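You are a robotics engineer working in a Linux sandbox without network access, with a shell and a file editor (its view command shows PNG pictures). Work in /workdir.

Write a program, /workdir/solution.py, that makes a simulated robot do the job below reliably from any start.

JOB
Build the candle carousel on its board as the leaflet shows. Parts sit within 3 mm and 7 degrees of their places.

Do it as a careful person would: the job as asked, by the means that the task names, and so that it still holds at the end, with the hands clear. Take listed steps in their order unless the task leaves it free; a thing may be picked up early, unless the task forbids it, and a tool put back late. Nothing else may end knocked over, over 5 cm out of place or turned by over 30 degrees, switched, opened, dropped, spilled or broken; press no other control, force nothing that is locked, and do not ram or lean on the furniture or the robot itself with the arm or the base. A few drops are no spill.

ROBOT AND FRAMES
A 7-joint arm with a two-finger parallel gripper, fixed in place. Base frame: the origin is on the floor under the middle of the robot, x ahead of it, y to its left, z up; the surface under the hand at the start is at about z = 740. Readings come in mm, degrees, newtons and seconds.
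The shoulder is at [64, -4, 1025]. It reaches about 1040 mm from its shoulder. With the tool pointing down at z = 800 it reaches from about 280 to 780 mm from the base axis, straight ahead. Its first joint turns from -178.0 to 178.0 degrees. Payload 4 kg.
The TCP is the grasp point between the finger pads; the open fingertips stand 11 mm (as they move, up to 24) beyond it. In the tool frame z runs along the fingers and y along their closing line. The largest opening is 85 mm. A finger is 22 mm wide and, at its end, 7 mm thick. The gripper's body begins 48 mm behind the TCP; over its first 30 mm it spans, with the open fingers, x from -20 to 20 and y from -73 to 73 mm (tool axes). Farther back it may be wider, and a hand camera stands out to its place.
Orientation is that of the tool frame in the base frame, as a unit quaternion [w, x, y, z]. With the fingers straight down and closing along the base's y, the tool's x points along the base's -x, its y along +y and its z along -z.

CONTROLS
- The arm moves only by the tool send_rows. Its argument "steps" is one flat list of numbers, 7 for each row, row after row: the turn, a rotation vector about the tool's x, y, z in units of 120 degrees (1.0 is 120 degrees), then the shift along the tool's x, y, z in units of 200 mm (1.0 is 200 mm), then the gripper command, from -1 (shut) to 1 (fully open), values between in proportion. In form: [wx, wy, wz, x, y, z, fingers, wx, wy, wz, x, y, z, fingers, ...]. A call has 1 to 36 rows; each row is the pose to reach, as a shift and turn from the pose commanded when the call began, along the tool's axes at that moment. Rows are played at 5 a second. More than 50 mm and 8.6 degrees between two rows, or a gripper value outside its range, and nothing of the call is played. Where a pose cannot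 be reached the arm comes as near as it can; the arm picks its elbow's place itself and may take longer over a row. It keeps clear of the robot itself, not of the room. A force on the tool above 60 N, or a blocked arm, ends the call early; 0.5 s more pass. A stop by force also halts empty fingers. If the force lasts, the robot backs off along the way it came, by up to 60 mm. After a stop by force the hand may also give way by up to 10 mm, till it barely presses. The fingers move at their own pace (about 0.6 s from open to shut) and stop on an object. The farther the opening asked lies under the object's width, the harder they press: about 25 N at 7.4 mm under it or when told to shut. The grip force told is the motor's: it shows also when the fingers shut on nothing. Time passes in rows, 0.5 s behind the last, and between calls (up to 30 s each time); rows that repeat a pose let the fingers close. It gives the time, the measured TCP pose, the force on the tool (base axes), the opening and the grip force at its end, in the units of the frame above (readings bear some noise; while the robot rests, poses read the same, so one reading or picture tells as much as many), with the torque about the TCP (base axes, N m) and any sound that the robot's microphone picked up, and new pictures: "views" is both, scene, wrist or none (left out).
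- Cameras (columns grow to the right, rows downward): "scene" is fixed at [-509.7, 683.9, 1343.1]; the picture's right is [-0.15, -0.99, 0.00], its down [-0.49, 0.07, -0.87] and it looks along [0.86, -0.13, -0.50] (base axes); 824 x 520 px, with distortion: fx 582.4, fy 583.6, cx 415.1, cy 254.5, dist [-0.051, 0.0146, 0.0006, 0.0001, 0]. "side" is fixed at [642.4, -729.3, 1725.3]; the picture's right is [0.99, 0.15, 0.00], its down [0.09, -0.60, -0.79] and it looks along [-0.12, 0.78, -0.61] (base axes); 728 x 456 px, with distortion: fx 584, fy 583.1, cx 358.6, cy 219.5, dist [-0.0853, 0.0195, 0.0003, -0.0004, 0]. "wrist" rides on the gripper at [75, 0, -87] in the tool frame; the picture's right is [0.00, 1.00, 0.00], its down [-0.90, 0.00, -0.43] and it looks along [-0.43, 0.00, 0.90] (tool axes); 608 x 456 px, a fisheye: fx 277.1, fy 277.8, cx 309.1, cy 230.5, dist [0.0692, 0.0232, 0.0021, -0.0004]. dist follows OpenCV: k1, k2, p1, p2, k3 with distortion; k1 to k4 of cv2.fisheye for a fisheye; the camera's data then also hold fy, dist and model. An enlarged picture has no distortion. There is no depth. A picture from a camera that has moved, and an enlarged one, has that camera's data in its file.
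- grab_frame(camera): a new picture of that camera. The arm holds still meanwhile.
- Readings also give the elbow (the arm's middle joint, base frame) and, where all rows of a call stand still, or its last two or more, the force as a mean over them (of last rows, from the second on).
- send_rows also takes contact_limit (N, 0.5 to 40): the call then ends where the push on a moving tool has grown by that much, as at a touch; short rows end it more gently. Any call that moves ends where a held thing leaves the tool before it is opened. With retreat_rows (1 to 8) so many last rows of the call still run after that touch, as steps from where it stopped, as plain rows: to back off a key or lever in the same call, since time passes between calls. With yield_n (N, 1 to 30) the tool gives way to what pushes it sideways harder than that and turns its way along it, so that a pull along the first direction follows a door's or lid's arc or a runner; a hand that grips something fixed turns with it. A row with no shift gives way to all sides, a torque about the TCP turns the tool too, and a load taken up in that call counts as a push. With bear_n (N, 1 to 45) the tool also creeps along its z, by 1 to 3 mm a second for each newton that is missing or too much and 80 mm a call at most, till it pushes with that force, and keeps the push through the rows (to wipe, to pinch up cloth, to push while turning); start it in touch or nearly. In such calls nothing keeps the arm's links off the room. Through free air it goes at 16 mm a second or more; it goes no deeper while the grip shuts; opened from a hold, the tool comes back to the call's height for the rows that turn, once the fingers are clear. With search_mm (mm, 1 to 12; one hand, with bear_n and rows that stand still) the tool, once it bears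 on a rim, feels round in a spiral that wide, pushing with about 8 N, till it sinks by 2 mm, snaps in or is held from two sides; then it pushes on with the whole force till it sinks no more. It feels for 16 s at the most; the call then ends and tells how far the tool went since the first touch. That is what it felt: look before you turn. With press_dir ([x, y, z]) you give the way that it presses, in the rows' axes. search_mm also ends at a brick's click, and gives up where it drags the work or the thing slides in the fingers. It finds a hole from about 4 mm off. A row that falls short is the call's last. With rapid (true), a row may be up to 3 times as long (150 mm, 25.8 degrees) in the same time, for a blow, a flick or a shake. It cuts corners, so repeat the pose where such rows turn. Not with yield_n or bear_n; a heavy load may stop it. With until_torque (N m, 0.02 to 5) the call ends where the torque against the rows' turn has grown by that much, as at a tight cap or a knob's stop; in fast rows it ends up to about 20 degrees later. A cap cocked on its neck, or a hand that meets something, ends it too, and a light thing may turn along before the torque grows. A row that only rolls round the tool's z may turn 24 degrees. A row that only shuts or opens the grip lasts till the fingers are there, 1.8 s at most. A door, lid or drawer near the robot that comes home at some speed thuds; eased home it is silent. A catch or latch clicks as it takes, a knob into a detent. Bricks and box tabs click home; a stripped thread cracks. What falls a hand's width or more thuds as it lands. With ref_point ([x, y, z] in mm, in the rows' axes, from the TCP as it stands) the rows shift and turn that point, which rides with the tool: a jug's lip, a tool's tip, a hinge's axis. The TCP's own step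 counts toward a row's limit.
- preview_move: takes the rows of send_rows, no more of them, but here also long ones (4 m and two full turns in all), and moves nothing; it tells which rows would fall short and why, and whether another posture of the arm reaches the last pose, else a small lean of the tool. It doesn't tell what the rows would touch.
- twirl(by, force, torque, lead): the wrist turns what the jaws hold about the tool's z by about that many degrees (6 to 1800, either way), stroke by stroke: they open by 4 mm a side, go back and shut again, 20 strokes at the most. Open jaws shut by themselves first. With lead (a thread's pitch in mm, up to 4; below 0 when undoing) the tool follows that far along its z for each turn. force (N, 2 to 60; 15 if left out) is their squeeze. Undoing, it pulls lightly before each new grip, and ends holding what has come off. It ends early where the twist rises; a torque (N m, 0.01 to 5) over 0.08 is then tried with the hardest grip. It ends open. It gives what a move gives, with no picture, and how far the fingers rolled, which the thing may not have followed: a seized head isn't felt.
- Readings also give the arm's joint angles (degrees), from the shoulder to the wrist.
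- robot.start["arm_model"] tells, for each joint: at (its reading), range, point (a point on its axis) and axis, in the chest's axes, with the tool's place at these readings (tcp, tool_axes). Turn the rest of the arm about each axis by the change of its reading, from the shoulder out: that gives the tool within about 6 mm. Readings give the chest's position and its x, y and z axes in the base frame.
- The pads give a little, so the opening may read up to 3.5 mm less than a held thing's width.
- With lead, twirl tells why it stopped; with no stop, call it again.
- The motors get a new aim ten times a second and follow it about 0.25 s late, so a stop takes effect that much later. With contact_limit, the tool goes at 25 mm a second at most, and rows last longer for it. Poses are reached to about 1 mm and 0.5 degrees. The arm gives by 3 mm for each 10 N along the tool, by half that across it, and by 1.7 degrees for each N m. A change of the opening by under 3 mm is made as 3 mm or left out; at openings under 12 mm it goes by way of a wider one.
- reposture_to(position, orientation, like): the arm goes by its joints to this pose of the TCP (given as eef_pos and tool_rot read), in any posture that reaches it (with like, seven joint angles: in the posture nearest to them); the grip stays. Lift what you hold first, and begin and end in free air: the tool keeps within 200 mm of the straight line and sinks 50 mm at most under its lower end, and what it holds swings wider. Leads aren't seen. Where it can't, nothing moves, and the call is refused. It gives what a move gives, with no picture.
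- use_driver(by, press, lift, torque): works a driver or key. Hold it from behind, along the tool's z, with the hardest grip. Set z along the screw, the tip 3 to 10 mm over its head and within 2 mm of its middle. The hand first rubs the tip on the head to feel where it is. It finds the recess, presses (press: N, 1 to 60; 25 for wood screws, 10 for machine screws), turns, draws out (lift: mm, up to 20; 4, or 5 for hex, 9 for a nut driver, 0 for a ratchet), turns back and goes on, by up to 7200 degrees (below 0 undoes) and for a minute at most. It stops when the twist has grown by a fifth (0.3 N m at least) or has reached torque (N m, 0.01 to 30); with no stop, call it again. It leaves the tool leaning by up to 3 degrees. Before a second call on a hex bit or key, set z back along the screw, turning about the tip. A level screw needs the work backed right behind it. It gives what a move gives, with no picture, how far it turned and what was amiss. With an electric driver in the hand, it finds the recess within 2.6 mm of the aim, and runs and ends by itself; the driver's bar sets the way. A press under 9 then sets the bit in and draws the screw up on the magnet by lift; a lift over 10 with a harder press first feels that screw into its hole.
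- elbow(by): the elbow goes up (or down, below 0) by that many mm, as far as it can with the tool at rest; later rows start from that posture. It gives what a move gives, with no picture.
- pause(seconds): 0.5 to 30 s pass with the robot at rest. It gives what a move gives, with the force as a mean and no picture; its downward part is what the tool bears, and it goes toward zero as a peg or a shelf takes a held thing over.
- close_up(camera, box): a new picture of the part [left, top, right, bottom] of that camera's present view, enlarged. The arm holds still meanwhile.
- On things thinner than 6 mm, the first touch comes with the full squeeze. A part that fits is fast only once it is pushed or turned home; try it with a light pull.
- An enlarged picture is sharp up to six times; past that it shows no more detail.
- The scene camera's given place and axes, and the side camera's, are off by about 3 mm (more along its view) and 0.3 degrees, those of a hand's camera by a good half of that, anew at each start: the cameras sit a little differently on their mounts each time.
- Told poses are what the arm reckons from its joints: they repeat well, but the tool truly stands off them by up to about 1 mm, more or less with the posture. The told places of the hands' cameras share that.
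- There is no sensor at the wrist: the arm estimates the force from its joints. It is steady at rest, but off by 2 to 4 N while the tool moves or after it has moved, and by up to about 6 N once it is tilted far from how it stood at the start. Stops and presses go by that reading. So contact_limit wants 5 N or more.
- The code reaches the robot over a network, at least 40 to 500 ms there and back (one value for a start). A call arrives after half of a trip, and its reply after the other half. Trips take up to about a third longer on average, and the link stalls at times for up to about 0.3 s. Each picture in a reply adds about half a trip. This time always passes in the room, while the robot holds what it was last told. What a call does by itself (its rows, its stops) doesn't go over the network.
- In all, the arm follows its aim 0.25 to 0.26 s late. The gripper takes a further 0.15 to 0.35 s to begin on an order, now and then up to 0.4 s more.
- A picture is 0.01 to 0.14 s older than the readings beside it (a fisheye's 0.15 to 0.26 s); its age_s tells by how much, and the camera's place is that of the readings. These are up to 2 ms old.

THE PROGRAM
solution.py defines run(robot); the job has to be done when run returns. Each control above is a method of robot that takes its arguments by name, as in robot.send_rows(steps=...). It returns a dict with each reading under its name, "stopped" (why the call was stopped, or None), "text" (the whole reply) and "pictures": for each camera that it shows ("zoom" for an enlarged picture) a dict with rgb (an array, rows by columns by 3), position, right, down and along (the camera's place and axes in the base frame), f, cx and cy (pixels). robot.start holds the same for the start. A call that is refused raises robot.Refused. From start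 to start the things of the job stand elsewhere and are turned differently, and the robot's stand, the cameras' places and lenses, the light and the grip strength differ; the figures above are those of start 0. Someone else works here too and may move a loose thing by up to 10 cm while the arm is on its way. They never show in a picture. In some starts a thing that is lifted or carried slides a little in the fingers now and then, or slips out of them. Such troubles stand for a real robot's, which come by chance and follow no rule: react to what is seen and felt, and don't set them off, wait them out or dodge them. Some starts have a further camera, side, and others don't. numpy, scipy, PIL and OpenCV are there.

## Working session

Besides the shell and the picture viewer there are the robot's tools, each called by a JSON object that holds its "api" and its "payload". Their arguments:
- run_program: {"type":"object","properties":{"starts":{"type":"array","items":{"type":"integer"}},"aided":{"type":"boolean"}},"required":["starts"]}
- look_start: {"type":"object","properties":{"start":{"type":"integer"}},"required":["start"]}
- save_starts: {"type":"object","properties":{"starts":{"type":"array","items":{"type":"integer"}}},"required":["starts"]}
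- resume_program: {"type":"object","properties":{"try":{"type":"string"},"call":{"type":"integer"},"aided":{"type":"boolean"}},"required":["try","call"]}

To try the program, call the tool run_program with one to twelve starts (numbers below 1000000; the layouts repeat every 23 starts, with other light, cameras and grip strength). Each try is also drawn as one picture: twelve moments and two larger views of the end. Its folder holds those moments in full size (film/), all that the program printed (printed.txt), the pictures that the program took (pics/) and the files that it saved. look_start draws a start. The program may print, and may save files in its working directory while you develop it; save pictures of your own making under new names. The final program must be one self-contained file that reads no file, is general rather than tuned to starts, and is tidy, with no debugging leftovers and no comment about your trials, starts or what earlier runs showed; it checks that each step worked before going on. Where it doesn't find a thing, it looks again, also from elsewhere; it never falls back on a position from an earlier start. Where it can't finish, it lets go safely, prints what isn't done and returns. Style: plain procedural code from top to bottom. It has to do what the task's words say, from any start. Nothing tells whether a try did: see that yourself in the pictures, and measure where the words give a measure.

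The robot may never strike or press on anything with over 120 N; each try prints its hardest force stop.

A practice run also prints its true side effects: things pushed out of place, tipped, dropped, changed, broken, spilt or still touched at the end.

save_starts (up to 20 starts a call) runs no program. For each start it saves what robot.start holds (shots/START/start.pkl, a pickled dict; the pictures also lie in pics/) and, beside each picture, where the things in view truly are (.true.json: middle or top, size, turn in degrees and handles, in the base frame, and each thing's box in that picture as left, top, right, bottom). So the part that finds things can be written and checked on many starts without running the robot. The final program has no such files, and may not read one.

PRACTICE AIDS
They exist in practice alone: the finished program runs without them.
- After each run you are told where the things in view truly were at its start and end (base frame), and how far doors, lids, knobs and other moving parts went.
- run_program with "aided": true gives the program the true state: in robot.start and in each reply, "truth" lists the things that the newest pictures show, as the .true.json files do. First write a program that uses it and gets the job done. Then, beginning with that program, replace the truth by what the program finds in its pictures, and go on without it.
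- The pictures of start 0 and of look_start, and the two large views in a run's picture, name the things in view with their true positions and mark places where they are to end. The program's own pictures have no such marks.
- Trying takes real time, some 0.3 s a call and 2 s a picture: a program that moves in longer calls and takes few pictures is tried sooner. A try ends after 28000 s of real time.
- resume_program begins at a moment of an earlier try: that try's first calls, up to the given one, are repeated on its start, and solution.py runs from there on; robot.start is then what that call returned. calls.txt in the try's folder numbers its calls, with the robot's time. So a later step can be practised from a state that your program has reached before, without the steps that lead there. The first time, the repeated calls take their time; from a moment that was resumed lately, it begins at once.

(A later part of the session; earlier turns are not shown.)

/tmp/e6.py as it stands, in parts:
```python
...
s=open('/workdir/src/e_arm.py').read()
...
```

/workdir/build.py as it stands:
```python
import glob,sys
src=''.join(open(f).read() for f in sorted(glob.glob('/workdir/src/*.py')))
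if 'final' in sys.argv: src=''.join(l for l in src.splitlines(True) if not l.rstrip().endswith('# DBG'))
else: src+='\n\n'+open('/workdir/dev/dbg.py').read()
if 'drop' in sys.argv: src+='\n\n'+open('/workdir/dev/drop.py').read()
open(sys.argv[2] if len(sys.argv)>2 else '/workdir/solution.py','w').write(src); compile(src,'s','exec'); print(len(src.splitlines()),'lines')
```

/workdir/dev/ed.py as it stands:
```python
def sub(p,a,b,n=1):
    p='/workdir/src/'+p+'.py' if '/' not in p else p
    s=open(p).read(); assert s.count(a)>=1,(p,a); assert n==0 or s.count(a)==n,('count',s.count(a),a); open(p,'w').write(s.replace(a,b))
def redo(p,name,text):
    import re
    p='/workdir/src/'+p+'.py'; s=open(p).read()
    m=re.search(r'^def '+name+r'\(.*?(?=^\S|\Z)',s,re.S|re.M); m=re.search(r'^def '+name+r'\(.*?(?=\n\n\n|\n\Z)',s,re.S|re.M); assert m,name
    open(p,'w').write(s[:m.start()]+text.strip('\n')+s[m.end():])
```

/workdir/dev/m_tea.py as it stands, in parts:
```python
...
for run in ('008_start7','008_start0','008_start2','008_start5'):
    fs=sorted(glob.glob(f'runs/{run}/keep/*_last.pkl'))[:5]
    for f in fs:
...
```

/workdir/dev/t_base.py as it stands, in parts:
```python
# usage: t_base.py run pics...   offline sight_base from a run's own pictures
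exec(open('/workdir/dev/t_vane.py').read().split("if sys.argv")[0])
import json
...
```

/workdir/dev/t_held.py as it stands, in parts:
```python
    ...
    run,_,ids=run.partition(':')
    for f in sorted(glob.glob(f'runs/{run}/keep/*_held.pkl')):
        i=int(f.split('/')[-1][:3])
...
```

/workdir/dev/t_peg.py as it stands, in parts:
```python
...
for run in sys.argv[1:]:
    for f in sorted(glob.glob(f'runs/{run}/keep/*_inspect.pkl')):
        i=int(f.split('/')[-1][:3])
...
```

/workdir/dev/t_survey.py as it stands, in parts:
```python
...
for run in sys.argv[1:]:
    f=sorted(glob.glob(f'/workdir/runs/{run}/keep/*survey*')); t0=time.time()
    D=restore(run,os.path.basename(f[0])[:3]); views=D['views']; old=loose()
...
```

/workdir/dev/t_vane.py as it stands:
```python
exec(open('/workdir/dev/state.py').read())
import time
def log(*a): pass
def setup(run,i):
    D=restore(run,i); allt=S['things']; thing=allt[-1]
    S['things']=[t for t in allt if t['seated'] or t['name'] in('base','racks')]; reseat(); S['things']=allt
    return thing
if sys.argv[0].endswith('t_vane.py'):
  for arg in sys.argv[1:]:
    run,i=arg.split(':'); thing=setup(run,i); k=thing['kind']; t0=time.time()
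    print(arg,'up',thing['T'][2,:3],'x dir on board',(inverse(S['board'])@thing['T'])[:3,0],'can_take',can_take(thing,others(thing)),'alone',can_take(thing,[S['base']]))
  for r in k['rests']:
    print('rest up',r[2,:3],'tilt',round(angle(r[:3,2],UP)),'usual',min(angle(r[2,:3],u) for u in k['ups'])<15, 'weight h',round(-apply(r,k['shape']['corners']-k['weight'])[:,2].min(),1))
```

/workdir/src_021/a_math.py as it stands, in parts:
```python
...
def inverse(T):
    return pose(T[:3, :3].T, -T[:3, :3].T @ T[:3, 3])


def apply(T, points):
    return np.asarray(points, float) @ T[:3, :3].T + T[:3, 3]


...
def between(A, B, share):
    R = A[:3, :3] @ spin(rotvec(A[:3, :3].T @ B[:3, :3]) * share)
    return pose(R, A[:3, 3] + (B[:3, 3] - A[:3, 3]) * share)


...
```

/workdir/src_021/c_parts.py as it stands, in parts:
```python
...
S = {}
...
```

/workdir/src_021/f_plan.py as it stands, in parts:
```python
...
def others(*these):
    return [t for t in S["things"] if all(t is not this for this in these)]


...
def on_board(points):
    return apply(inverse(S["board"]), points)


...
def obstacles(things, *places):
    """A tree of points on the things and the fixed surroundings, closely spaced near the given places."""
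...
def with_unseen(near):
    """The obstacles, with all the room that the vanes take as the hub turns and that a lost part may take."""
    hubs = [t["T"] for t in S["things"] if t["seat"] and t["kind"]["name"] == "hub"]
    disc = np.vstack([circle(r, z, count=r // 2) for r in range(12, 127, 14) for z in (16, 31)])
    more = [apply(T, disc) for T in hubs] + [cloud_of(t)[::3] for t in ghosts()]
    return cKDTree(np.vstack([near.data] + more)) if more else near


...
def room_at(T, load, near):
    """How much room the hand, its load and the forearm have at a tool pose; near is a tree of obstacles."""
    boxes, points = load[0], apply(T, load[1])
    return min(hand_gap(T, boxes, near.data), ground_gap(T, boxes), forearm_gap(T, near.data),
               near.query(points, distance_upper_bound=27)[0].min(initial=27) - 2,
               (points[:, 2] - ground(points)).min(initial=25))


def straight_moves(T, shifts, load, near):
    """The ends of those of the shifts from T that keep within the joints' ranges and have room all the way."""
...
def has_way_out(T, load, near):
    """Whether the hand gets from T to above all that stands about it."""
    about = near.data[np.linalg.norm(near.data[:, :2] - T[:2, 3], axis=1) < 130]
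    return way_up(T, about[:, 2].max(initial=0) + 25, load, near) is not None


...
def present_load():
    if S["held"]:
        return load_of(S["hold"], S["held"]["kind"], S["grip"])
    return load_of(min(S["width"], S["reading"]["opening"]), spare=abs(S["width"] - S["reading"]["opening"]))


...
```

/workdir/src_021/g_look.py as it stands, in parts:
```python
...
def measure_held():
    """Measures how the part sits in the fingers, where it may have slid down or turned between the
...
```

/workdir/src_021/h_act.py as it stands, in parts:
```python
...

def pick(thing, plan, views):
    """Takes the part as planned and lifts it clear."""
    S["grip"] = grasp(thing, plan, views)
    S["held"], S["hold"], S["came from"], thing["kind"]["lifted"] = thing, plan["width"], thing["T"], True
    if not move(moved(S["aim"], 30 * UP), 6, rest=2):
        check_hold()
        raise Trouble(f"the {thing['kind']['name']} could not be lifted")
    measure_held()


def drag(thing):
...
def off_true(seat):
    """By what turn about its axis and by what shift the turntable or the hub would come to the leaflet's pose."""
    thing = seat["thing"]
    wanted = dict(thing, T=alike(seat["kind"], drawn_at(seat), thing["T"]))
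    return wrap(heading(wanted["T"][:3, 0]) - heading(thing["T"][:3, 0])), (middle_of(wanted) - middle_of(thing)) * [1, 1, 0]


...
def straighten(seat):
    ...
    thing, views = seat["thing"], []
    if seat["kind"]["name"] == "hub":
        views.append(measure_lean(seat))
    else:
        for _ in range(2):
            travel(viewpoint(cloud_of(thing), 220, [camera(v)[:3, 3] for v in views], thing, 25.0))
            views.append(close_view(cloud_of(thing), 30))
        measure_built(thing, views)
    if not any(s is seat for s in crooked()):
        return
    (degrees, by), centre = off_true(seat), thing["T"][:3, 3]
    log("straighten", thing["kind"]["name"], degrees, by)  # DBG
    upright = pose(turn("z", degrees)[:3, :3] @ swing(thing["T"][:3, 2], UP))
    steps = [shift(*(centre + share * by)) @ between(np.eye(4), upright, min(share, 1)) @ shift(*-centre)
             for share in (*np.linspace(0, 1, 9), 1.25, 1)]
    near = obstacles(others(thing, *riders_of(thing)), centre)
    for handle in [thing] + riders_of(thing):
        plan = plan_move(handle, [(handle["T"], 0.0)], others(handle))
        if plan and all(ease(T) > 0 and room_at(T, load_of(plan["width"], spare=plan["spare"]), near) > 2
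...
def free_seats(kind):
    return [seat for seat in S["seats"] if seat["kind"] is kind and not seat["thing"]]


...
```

```bash
cd /workdir && awk '/room for the hand/{p=1} /choosing grips/{exit} p' src/f_plan.py | grep -v "# DBG"; for f in measure_held check_hold lay_down insert; do awk "/^def $f\\(/{p=1;print;next} /^def /{p=0} p" src/*.py | grep -v "# DBG"; done
```

```text
# ---------------------------------------------------------------- room for the hand

BACK = 45.0  # how far behind a grip the hand stands before and after it
PICK_TILT, PLACE_TILT = 62.0, 70.0


class Trouble(Exception):
    """A step did not work."""


def others(*these):
    return [t for t in S["things"] if all(t is not this for this in these)]


def loose(kind=None):
    return [t for t in others(S["held"]) if "holds" in t["kind"] and t["seat"] is None
            and (kind is None or t["kind"] is kind)]


def cloud_of(thing):
    return apply(thing["T"], thing["kind"]["cloud"])


def on_board(points):
    return apply(inverse(S["board"]), points)


def ground(points):
    """Height of the base, the board or the table under points."""
    x, y, _ = np.abs(np.moveaxis(on_board(points), -1, 0))
    level = np.where((x < BOARD[0] + 1) & (y < BOARD[1] + 1), BOARD_TOP, TABLE_TOP)
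    return S["board"][2, 3] + np.where(np.hypot(x, y) < 96, 0.0, level)


def obstacles(things, *places):
    """A tree of points on the things and the fixed surroundings, closely spaced near the given places."""
    cloud = np.vstack([S["room"]] + [cloud_of(t) for t in things])
    cloud = cloud[cloud[:, 2] > ground(cloud) + 0.5]
    near = np.zeros(len(cloud), bool)
    for place in places:
        near |= np.linalg.norm(cloud - place, axis=1) < 90
    rim = apply(S["board"], S["rim"])
    return cKDTree(np.vstack([cloud[near], cloud[~near][thinned(cloud[~near], 7.0)], rim]))


def ghosts():
    """Where a part that was lost from the fingers would stand if it had fallen into a seat."""
    return [dict(kind=seat["kind"], T=goal_of(seat)) for seat in S["seats"]
            if not seat["thing"] and seat["kind"].get("lifted") and lacking(seat["kind"])]


def with_unseen(near):
    """The obstacles, with all the room that the vanes take as the hub turns and that a lost part may take."""
    hubs = [t["T"] for t in S["things"] if t["seat"] and t["kind"]["name"] == "hub"]
    disc = np.vstack([circle(r, z, count=r // 2) for r in range(12, 127, 14) for z in (16, 31)])
    more = [apply(T, disc) for T in hubs] + [cloud_of(t)[::3] for t in ghosts()]
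    return cKDTree(np.vstack([near.data] + more)) if more else near


def swept_boxes(width, spare=0.0, back=0.0):
    """The hand's boxes as it comes in from so far back and shuts by spare, with a margin round its body."""
    boxes, shut = hand_boxes(width + spare), hand_boxes(width)
    boxes[:, [2, 5]] = shut[:, [2, 5]]
    boxes[:, 4] -= back
    boxes[2:5] += [-1, 1, 0, 1, 0, 1]
    boxes[5:] += [-3, 3, 0, 3, -3, 3]
    boxes[5:, 2] = -50
    return boxes


def hand_gap(T, boxes, cloud):
    """How far the points lie from the hand at T, up to 25 mm."""
    P = (cloud - T[:3, 3]) @ T[:3, :3]
    P[:, 1] = np.abs(P[:, 1])
    x, y, z = P[(P[:, 2] < 50) & (P[:, 1] < 105) & (np.abs(P[:, 0] - 22) < 105)].T
    middle, half = (boxes[:, ::2] + boxes[:, 1::2]).T[..., None] / 2, (boxes[:, 1::2] - boxes[:, ::2]).T[..., None] / 2
    gaps = [np.abs(v - middle[k]) - half[k] for k, v in enumerate((x, y, z))]
    return np.maximum(np.maximum(gaps[0], gaps[1]), gaps[2]).min(initial=25.0)


def ground_gap(tools, boxes):
    """How far the hand stands over the ground, for one tool pose or many."""
    corners = np.vstack([boxes[:, [i, 3, 5]] * [1, side, 1] for i in (0, 1) for side in (1, -1)])
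    points = corners @ np.swapaxes(tools[..., :3, :3], -1, -2) + tools[..., None, :3, 3]
    return (points[..., 2] - ground(points)).min(-1)


def forearm_gap(T, cloud):
    """How far the points lie from the forearm at a tool pose, up to 25 mm."""
    arm, (q1, q2) = S["arm"], joints_for(T)[:2]
    wrist = T[:3, 3] - arm["hand"] * T[:3, 2]
    way = arm["shoulder"] + arm["upper"] * (turn("z", q1) @ turn("y", q2))[:3, 2] - wrist
    P = cloud[cloud[:, 2] > wrist[2] - 80] - wrist
    return np.linalg.norm(P - np.outer(np.clip(P @ way / (way @ way), 0, 1), way), axis=1).min(initial=80.0) - 55


def load_of(width, kind=None, grip=None, spare=0.0):
    """The hand's boxes at an opening, and points on the part that it holds (tool frame)."""
    points = apply(grip, kind["cloud"][::len(kind["cloud"]) // 150 + 1]) if kind else np.zeros((0, 3))
    return swept_boxes(width, spare), points


def room_at(T, load, near):
    """How much room the hand, its load and the forearm have at a tool pose; near is a tree of obstacles."""
    boxes, points = load[0], apply(T, load[1])
    return min(hand_gap(T, boxes, near.data), ground_gap(T, boxes), forearm_gap(T, near.data),
               near.query(points, distance_upper_bound=27)[0].min(initial=27) - 2,
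               (points[:, 2] - ground(points)).min(initial=25))


def straight_moves(T, shifts, load, near):
    """The ends of those of the shifts from T that keep within the joints' ranges and have room all the way."""
    least, slack = min(room_at(T, load, near) - 1.5, 5.0), min(ease(T), 0) - 3
    for by in shifts:
        count = int(np.linalg.norm(by) / 12) + 1
        poses = np.array([moved(T, by * (k + 1) / count) for k in range(count)])
        if ease(poses).min() > slack and all(room_at(A, load, near) > least for A in poses):
            yield poses[-1]


def way_up(T, level, load, near):
    """A pose at about that height which a straight move from T reaches with room to spare."""
    outward = unit((T[:3, 3] - S["arm"]["shoulder"]) * [1, 1, 0])
    away = unit((T[:3, 3] - S["board"][:3, 3]) * [1, 1, 0])
    asides = [out * outward for out in (0, -25, 25, -60, 60, -110)] + [60 * away, 130 * away]
    shifts = [way * max(level - T[2, 3], 0) / max(way[2], 0.3) + aside
              for way in (UP, UP - T[:3, 2], -T[:3, 2]) for aside in asides]
    return next(straight_moves(T, shifts, load, near), None)


def step_aside(T, load, near, wide):
    """A pose a short straight move from T, farther from the carousel and with more room."""
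    shifts = [reach * unit(way) for way in itertools.product((-1, 0, 1), repeat=3) if any(way) for reach in (45, 100)]
    return max([T, *straight_moves(T, shifts, load, near)],
               key=lambda A: min(room_at(A, load, wide), 20) + min(np.hypot(*on_board(A[:3, 3])[:2]), 260) / 10)


def has_way_out(T, load, near):
    """Whether the hand gets from T to above all that stands about it."""
    about = near.data[np.linalg.norm(near.data[:, :2] - T[:2, 3], axis=1) < 130]
    return way_up(T, about[:, 2].max(initial=0) + 25, load, near) is not None


def crowding(gap, wanted):
    return np.where(gap < 0.8, np.inf, 2.0 * np.clip(1 - gap / wanted, 0, 1) ** 2)


def measure_held():
    """Measures how the part sits in the fingers, where it may have slid down or turned between the
    pads. False where it doesn't look as it should; a part that the hand hides is taken to sit as gripped."""
    check_hold()
    kind = S["held"]["kind"]
    view = close_view(apply(S["tool"] @ S["grip"], kind["cloud"]), 14)
    if "squeeze" in kind:
        edges = kind["shape"]["edges"].copy()
        edges[:, 1] *= min(1.0, (S["reading"]["opening"] + 0.2) / S["hold"])
        kind = dict(kind, shape=dict(kind["shape"], edges=edges))
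    level = turn("y", np.degrees(np.arctan2(S["tool"][2, 0], -S["tool"][2, 2])))
    own, before = dict(view, told=level @ S["eye"], tool=level), level @ S["grip"]
    pads = shift(0, 0, tip_reach(S["hold"]) - 6)
    slides = [shift(x, 0, z) @ level for x, z in ((0, 0), (0, 0), (0, 6), (5, 2), (-5, 2), (0, 12))]
    slides += [level @ pads @ turn("y", a) @ inverse(pads) for a in (-10, 10, -22, 22, -40, 40)]
    best, shown = (0.0, before), len(seen_outline(kind, before, own, (), 160)) + 1
    if shown < 20:
        return True
    for k, slide in enumerate(slides):
        swings = 1.5 if kind["shape"]["radius"] > 50 else 0.3
        reach, give = {0: (3.0, (0.15, 1, 1.5, swings, swings, swings)),
                       1: (7.0, (0.6, 1, 2.5, 2 * swings, 3, 2 * swings))}.get(k, (4.0, (0.6, 1, 2.5, 1, 3, 1)))
        T, share = fit(kind, slide @ S["grip"], [own], (), reach, give, 0.05, about=(level @ pads)[:3, 3])
        T, share = fit(kind, T, [own], (), 1.0, (0.4, 0.4, 0.8, 1, 1.5, 1), 0.05, about=(level @ pads)[:3, 3])
        share *= min(1.0, len(seen_outline(kind, T, own, (), 160)) / shown + 0.3)
        score = share * min(filled(kind, T, [own]) / 0.7, 1) - (k > 0) * (0.07 + apart(T, before)[1] / 400)
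        best = max(best, (score, T, k), key=lambda b: b[0])
        if best[0] > 0.72:
            break
    sure = best[0] > (0.4 if np.dot(apart(best[1], before), (1, 1)) < 5 else 0.5)
    if sure:
        S["grip"] = inverse(level) @ best[1]
    return sure or outline_stays(kind, before, own)


# ---------------------------------------------------------------- the seats

def check_hold():
    if hand_empty():
        raise Trouble(f"the {S['held']['kind']['name']} has slipped out of the fingers")


def lay_down(targets):
    """Lays the held part down at one of the targets."""
    place = place_for(targets, 30.0) if targets else None
    if not place:
        return False
    T, spare = place
    travel(tool_with(T, 25))
    measure_held()
    line_up(T, [20])
    if not (lower(T, 5, 4, 9.0) and lower(T, -0.5, 1.5, 6.0)) and height_over(T) > 4:
        S["blocked"].append(apply(T, S["held"]["kind"]["cloud"]))
        move(moved(S["aim"], 30 * UP), 8, rest=1)
        raise Trouble(f"something lies where the {S['held']['kind']['name']} was to be laid")
    let_go(S["hold"] + spare)
    return True


def insert(seat):
    """Sets the held part into its seat, lets go of it and checks it."""
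    thing, kind = S["held"], seat["kind"]
    short, grips = np.inf, []
    for aside in ((0, 0), (0, 0), (0, 0), (1.5, 0), (-1.5, 0), (0, 1.5), (0, -1.5)):
        goal, spare = hover_over(seat)
        grips.append(S["grip"])
        if len(grips) > 2 and angle(grips[0][:3, 2], S["grip"][:3, 2]) > 8:
            raise Trouble(f"the {kind['name']} has turned in the fingers")
        short = press_in(seat, goal, aside, 15.0 if short < 0.3 * kind["sink"] else 8.0)
        if short <= HOME:
            break
    else:
        raise Trouble(f"the {kind['name']} does not go into its seat")
    let_go(S["hold"] + spare)
    thing["seat"], seat["thing"] = seat, thing
    thing["T"] = alike(kind, goal_of(seat), drawn_at(seat))
    points = np.vstack([cloud_of(t) for t in [thing] + [carrier(seat)] * (kind["name"] in ("tree", "vane"))])
    if not check_seat(seat, [close_view(points, 16)]):
        S["unsure"] = True
        raise Trouble(f"the {kind['name']} does not sit right")
    S["unsure"] |= all(s["thing"] for s in S["seats"])
```

```bash
cd /workdir && ls runs/027_start144 runs/027_start144/film | tr '\n' ' '; echo; for f in drawn_at list_seats measure_built; do awk "/^def $f\\(/{p=1;print;next} /^def /{p=0} p" src/*.py | grep -v "# DBG"; done; grep -n "DBG" src/h_act.py | grep -i "straight\|LEAN\|off_true\|trim"; for r in runs/027_* runs/019_*; do echo $r $(grep -a "^LEAN\|^STRAIGHT\|^straighten\|^TRIM" $r/log.txt | sed 's/from.*//; s/ -*0\. *\]/]/' | cut -c1-60 | tr -s ' ' | tr '\n' ';'); done
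```

```text
runs/027_start144: calls.txt film film.png keep log.txt pics printed.txt solution.py  runs/027_start144/film: 00_0s.png 01_42s.png 02_67s.png 03_142s.png 04_202s.png 05_254s.png 06_359s.png 07_443s.png 08_615s.png 09_848s.png 10_941s.png 11_1100s.png 
def drawn_at(seat):
    """The part's pose as the leaflet shows it."""
    return (drawn_at(seat["on"]) if seat["on"] else S["base"]["T"]) @ seat["T"]


def list_seats():
    """The places of the parts in the leaflet's order, each relative to the part that carries it.
    pins: the seats whose parts can't be taken out while this one is filled."""
    seats = []

    def add(name, on, T, pins=()):
        seats.append(dict(kind=S["kinds"][name], on=on, T=T, pins=[on, *pins], thing=None, goes=0, trims=0))
        return seats[-1]
    for x, y in ((50, 50), (-50, 50), (-50, -50), (50, -50)):
        add("tealight", None, shift(x, y, -6))
    turntable = add("turntable", None, shift(0, 0, -10) @ turn("z", 30))
    for a in (0, 120, 240):
        add("tree", turntable, turn("z", a) @ shift(30.8, 0, 17))
    beam = add("beam", None, shift(0, 0, 115), [add("post", None, shift(x, 0, -13)) for x in (66, -66)])
    hub = add("hub", add("spindle", beam, shift(0, 0, -97), [turntable]), shift(0, 0, 148))
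    for a in (0, 180, 60, 240, 120, 300):
        add("vane", hub, turn("z", a) @ shift(21, 0, 16))
    return seats


def measure_built(thing, views, but=None):
    """Fits a part that carries others, since it may have turned or shifted; the part in the seat
    named last is not relied on. Gives the share of the outline that fits."""
    kind, before = thing["kind"], thing["T"]
    give = np.array({"base": (1, 1, 0.3, 0.01, 0.01, 1), "spindle": (1, 1, 0.3, 0.6, 0.6, 0.1),
                     "beam": (1, 1, 0.3, 0.1, 0.1, 1)}.get(kind["name"], (1, 1, 0.2, 0.5, 0.5, 0.01)))
    T, share = fit(kind, before, views, built_in(thing), 3.0, give, 0.1, 260)
    if share < 0.55:
        T, share = max((T, share), fit(kind, before, views, built_in(thing), 10.0, give * [5, 5, 1, 1, 1, 3], 0.1, 260),
                       key=lambda result: result[1])
    if kind["count"] > 2 and share > 0.25:
        stand_at(thing, T)
        measure_turn(thing, views, but)
        T, share = fit(kind, thing["T"], views, built_in(thing), 1.5, give, 0.1, 400)
    stand_at(thing, T if share > 0.4 else before)
    return share


393:    log("LEAN", off_true(seat)[1], off_true(seat)[0], "from", on_board(camera(view)[:3, 3]))  # DBG
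410:    log("straighten", thing["kind"]["name"], degrees, by)  # DBG
runs/027_start1015
runs/027_start1020 LEAN [ 0.67 0.98] 0.94 ;
runs/027_start1031 LEAN [-1.83 0.3 ] 0.69 ;
runs/027_start1073 LEAN [-1.88 1.3 ] 0.89 ;
runs/027_start1075 LEAN [-0.88 -1.05] -0.77 ;
runs/027_start1081 LEAN [-4.51 -7.43] 0.48 ;LEAN [-4.52 -7.42] 0.47 ;straighten hub 0.47 [-4.52 -7.42];LEAN [ 0.52 -1.12] 0.15 ;
runs/027_start1086 straighten turntable -3.6 [ 0.17 0.87];LEAN [ 0.83 0.61] -0.33 ;
runs/027_start1090 LEAN [-7.21 -5.59] 1.52 ;LEAN [-7.24 -5.65] 1.49 ;straighten hub 1.49 [-7.24 -5.65];LEAN [-1.26 0.68] -0.39 ;
runs/027_start1093 LEAN [ 1.2 0.15] 0.0 ;
runs/027_start1109 LEAN [ 0.34 -0.42] 0.67 ;
runs/027_start144 LEAN [-0.98 -1.96] 0.8 ;
runs/027_start145 LEAN [-9. -5.49 ] 0.09 ;LEAN [-9.02 -5.55 ] 0.08 ;straighten hub 0.08 [-9.02 -5.55 ];LEAN [-2.03 0.55] 0.15 ;
runs/019_start122 LEAN [ 0.09 -1.74] 0.14 ;
runs/019_start123 LEAN [ 1.55 -0.73] 0.34 ;
runs/019_start124 LEAN [-0.59 0.84] 0.17 ;
runs/019_start125 LEAN [-0.14 1.61] 0.74 ;
runs/019_start126 LEAN [-0.35 1.18] 0.83 ;
runs/019_start127 LEAN [-0.01 0.03] 0.77 ;
runs/019_start128 LEAN [-0.8 -2.44] 0.54 ;LEAN [-0.81 -2.45] 0.54 ;straighten hub 0.54 [-0.81 -2.45];LEAN [-0.73 -1.54] 0.08 ;
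runs/019_start129 straighten turntable 3.61 [0.22 0.29];LEAN [-0.04 1.65 ] -0.01 ;
runs/019_start130 LEAN [-0.25 -1.2 ] 1.2 ;
runs/019_start131 LEAN [ 0.34 -1.11] 0.78 ;
runs/019_start132 LEAN [-1.03 -0.48] -0.15 ;
runs/019_start133 straighten turntable 5.02 [-0.19 0.02 ];LEAN [ 0.93 1.15] -0.67 ;
```

```bash
cd /workdir && python - <<'E'
exec(open('dev/ed.py').read())
redo('h_act','crooked','''
def stands_crooked(seat):
    """Whether the turntable or the hub stands so far off that it, or the parts in it, may miss their places.
    The turntable is judged more strictly while no post is in the hand's way."""
    degrees, by = off_true(seat)
    if seat["kind"]["name"] == "hub":
        allowed = np.clip((2.8 - np.linalg.norm(by)) / 1.2, 0.6, 2.0)
    else:
        allowed = 2.2 if len(free_seats(S["kinds"]["post"])) == 2 else 3.5
    return abs(degrees) > allowed or np.linalg.norm(by) > 2.4


def crooked():
    """The seats of the turntable and, once all vanes balance it, the hub, where these need setting straight."""
    names = ["turntable"] + ["hub"] * all(s["thing"] for s in S["seats"])
    return [s for s in S["seats"] if s["thing"] and s["kind"]["name"] in names and s["trims"] < 7 and stands_crooked(s)]
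''')
sub('h_act','''    if not any(s is seat for s in crooked()):
        return
''','''    if not stands_crooked(seat):
        return
''')
sub('h_act','''def pick(thing, plan, views):''','''def carry_inward():
    """Brings a part that was lifted near the table's edge in over the board, before it is raised any higher."""
    short = -100 - on_board(apply(S["tool"] @ S["grip"], S["held"]["kind"]["shape"]["middle"]))[1]
    if short > 40:
        near, load = with_unseen(obstacles(others(S["held"]), S["aim"][:3, 3])), present_load()
        shifts = [S["board"][:3, :3] @ (aside, share * short, rise)
                  for rise in (0, 12, 25) for share in (1, 0.6) for aside in (0, -35, 35)]
        for T in straight_moves(S["aim"], shifts, load, near):
            if min(room_at(between(S["aim"], T, share), load, near) for share in (0.5, 1)) > 10 and has_way_out(T, load, near):
                log("INWARD", S["held"]["kind"]["name"], on_board(S["aim"][:3, 3]), on_board(T[:3, 3]))  # DBG
                move(T, 20, rest=1)
                check_hold()
                return
        log("NOT INWARD", S["held"]["kind"]["name"], on_board(S["aim"][:3, 3]))  # DBG


def pick(thing, plan, views):''')
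sub('h_act','''could not be lifted")
    measure_held()
''','''could not be lifted")
    measure_held()
    carry_inward()
''')
E
grep -n "crooked" src/*.py; for f in hand_empty hover_over; do awk "/^def $f\\(/{p=1;print;next} /^def /{p=0} p" src/*.py | grep -v "# DBG"; done
cat > dev/t_inward.py <<'E'
exec(open('/workdir/dev/t_vane.py').read().split("if sys.argv")[0])
import os
def log(*a): print(*a,end=' ')
def move(*a,**k): return True
def check_hold(): pass
for run in sys.argv[1:]:
    fs=sorted(glob.glob(f'/workdir/runs/{run}/keep/*'))
    for a,b in zip(fs,fs[1:]):
        if a.endswith('_last.pkl') and b.endswith('_held.pkl'):
            H=pickle.load(open(b,'rb')); y=apply(inverse(H['base']),H['aim'][:3,3])[1]
            if y>-120: continue
            i=max(k for k in range(fs.index(a)) if fs[k].endswith('inspect.pkl'))
            thing=setup(run,os.path.basename(fs[i])[:3]); S.update(aim=H['aim'],tool=H['aim'],grip=H['grip'],held=thing,hold=thing['kind']['holds'][0]['width'])
            t0=time.time(); print(run[4:],thing['kind']['name'],round(y),end=': '); carry_inward(); print(round(time.time()-t0,1))
E
python dev/t_inward.py $(cd runs; ls -d 027_*) | tr -s ' ' | cut -c1-150
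```

```text
src/h_act.py:394:def stands_crooked(seat):
src/h_act.py:405:def crooked():
src/h_act.py:408:    return [s for s in S["seats"] if s["thing"] and s["kind"]["name"] in names and s["trims"] < 7 and stands_crooked(s)]
src/h_act.py:433:    if not stands_crooked(seat):
src/h_act.py:577:            elif crooked():
src/h_act.py:578:                seat = crooked()[0]
def hand_empty():
    return S["reading"]["opening"] < 2.0 or S["reading"]["grasp_force"] < 2.0


def hover_over(seat):
    """Brings the held part over its seat and measures both. Gives the part's goal and the spare opening."""
    kind = seat["kind"]
    height = kind["sink"] + {"tree": 36.0, "vane": 24.0}.get(kind["name"], 15.0)
    for _ in range(4):
        place = place_for([(goal_of(seat), 0.0)], height)
        if not place:
            raise Trouble(f"no room to set the {kind['name']} in as it is held")
        planned, spare = place
        hover, grip = tool_with(planned, height), S["grip"]
        aside = lookout(hover, carrier(seat))
        travel(aside)
        check_hold()
        S["held"]["T"] = S["tool"] @ S["grip"]
        if measure_built(carrier(seat), [close_view(cloud_of(carrier(seat)), 16)]) < 0.4:
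            S["unsure"] = True
        if aside is not hover:
            move(hover, 12, rest=2)
        if not measure_held():
            travel(moved(hover, 50 * UP + 50 * unit((hover[:3, 3] - S["board"][:3, 3] + 1) * [1, 1, 0])))
            if not measure_held():
                raise Trouble(f"the {kind['name']} sits badly in the fingers")
            continue
        goal = alike(kind, goal_of(seat), planned)
        if gap(kind, goal, planned) < 8 and gap(kind, grip, S["grip"]) < 12:
            return alike(kind, goal, S["tool"] @ S["grip"]), spare
    raise Trouble(f"the {kind['name']} could not be lined up with its seat")


start1015 tealight -174: INWARD tealight [ -27.17 -174.4 37.94] [ -27.17 -128.26 37.94] 0.0
start1015 tealight -182: INWARD tealight [-172.36 -181.95 42.35] [-172.36 -106.85 42.35] 0.0
start1015 tealight -187: INWARD tealight [-358.15 -187.43 39.85] [-358.15 -110.06 39.85] 0.0
start1020 tealight -155: INWARD tealight [ -87.34 -154.87 45.84] [-87.34 -99.9 45.84] 0.0
start1020 tealight -187: INWARD tealight [-208.35 -186.79 40.8 ] [-208.35 -110.62 40.8 ] 0.0
start1020 beam -135: 0.0
start1020 vane -146: INWARD vane [-401.1 -145.62 40.19] [-401.1 -65.86 40.19] 0.0
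start1031 tealight -131: 0.0
start1031 tealight -188: INWARD tealight [-287.59 -187.73 39.49] [-287.59 -108.55 39.49] 0.0
start1031 vane -151: NOT INWARD vane [ 12.75 -150.99 44.87] 0.0
start1031 vane -134: 0.0
start1031 vane -139: 0.0
start1031 vane -122: 0.0
start1031 vane -130: 0.0
start1073 tealight -189: INWARD tealight [ -54.42 -189.02 41.41] [ -89.42 -109.36 41.41] 0.0
start1073 tealight -186: INWARD tealight [-145.12 -185.69 41.6 ] [-145.12 -111.19 41.6 ] 0.0
start1073 tealight -120: 0.0
start1073 tealight -131: 0.0
start1073 spindle -155: 0.0
start1075 tealight -154: INWARD tealight [-112.47 -153.69 45.44] [-112.47 -100.18 45.44] 0.0
start1075 tree -142: INWARD tree [ 189.73 -142.42 66.97] [ 189.73 -100.32 66.97] 0.0
start1075 tree -159: INWARD tree [ 310.54 -159. 64.53] [ 310.54 -100.09 64.53] 0.0
start1075 spindle -132: 0.0
start1075 hub -176: INWARD hub [ 6.36 -176.33 56.36] [ 41.36 -128.27 81.36] 0.1
start1075 vane -133: 0.0
start1081 tealight -139: 0.0
start1081 tealight -151: INWARD tealight [-273.55 -151.49 42.85] [-273.55 -99.33 42.85] 0.0
start1081 tealight -175: INWARD tealight [-402.82 -174.55 37.15] [-402.82 -103.15 37.15] 0.0
start1081 turntable -124: 0.0
start1081 spindle -156: 0.0
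start1086 tealight -135: 0.0
start1086 tealight -187: INWARD tealight [-366.18 -187.3 40.86] [-366.18 -109.47 40.86] 0.0
start1090 tealight -145: INWARD tealight [ -85.43 -144.7 46.08] [-85.43 -99.91 46.08] 0.0
start1090 tealight -125: 0.0
start1090 tealight -142: INWARD tealight [-276.03 -141.71 45.81] [-276.03 -100. 45.81] 0.0
start1090 tealight -186: INWARD tealight [-346.59 -186.34 39.36] [-346.59 -111.83 39.36] 0.0
start1090 tree -135: 0.0
start1093 tealight -179: INWARD tealight [-114.08 -179.35 42.69] [-114.08 -106.58 42.69] 0.0
start1093 tealight -131: 0.0
start1093 beam -140: INWARD beam [ 198.34 -139.92 41.95] [198.34 -99.42 41.95] 0.0
start1093 vane -171: INWARD vane [-342. -170.93 41.85] [-342. -97.52 41.85] 0.0
start1109 tealight -188: INWARD tealight [-367.29 -187.82 39.51] [-367.29 -108.73 39.51] 0.0
start144 tealight -143: INWARD tealight [ -18.86 -143.49 44.71] [ 16.14 -99.28 44.71] 0.0
start144 tealight -157: INWARD tealight [-114.74 -157.38 44.61] [-114.74 -99.79 44.61] 0.0
start144 tealight -188: INWARD tealight [-355.21 -188.05 39.12] [-355.21 -108.72 39.12] 0.0
start144 turntable -156: INWARD turntable [ 315.34 -156.48 64.37] [315.34 -99.94 64.37] 0.0
start144 tree -142: INWARD tree [ 344.16 -141.56 44.68] [344.16 -99.94 44.68] 0.0
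start145 tealight -181: INWARD tealight [ -91.54 -180.86 41.68] [ -91.54 -103.62 41.68] 0.0
```

```bash
cd /workdir && python build.py final /tmp/f.py && python dev/unused.py /tmp/f.py; awk 'length>125' /tmp/f.py; python build.py && cp -r src src_028
```

```text
2333 lines
            if min(room_at(between(S["aim"], T, share), load, near) for share in (0.5, 1)) > 10 and has_way_out(T, load, near):
2396 lines
```

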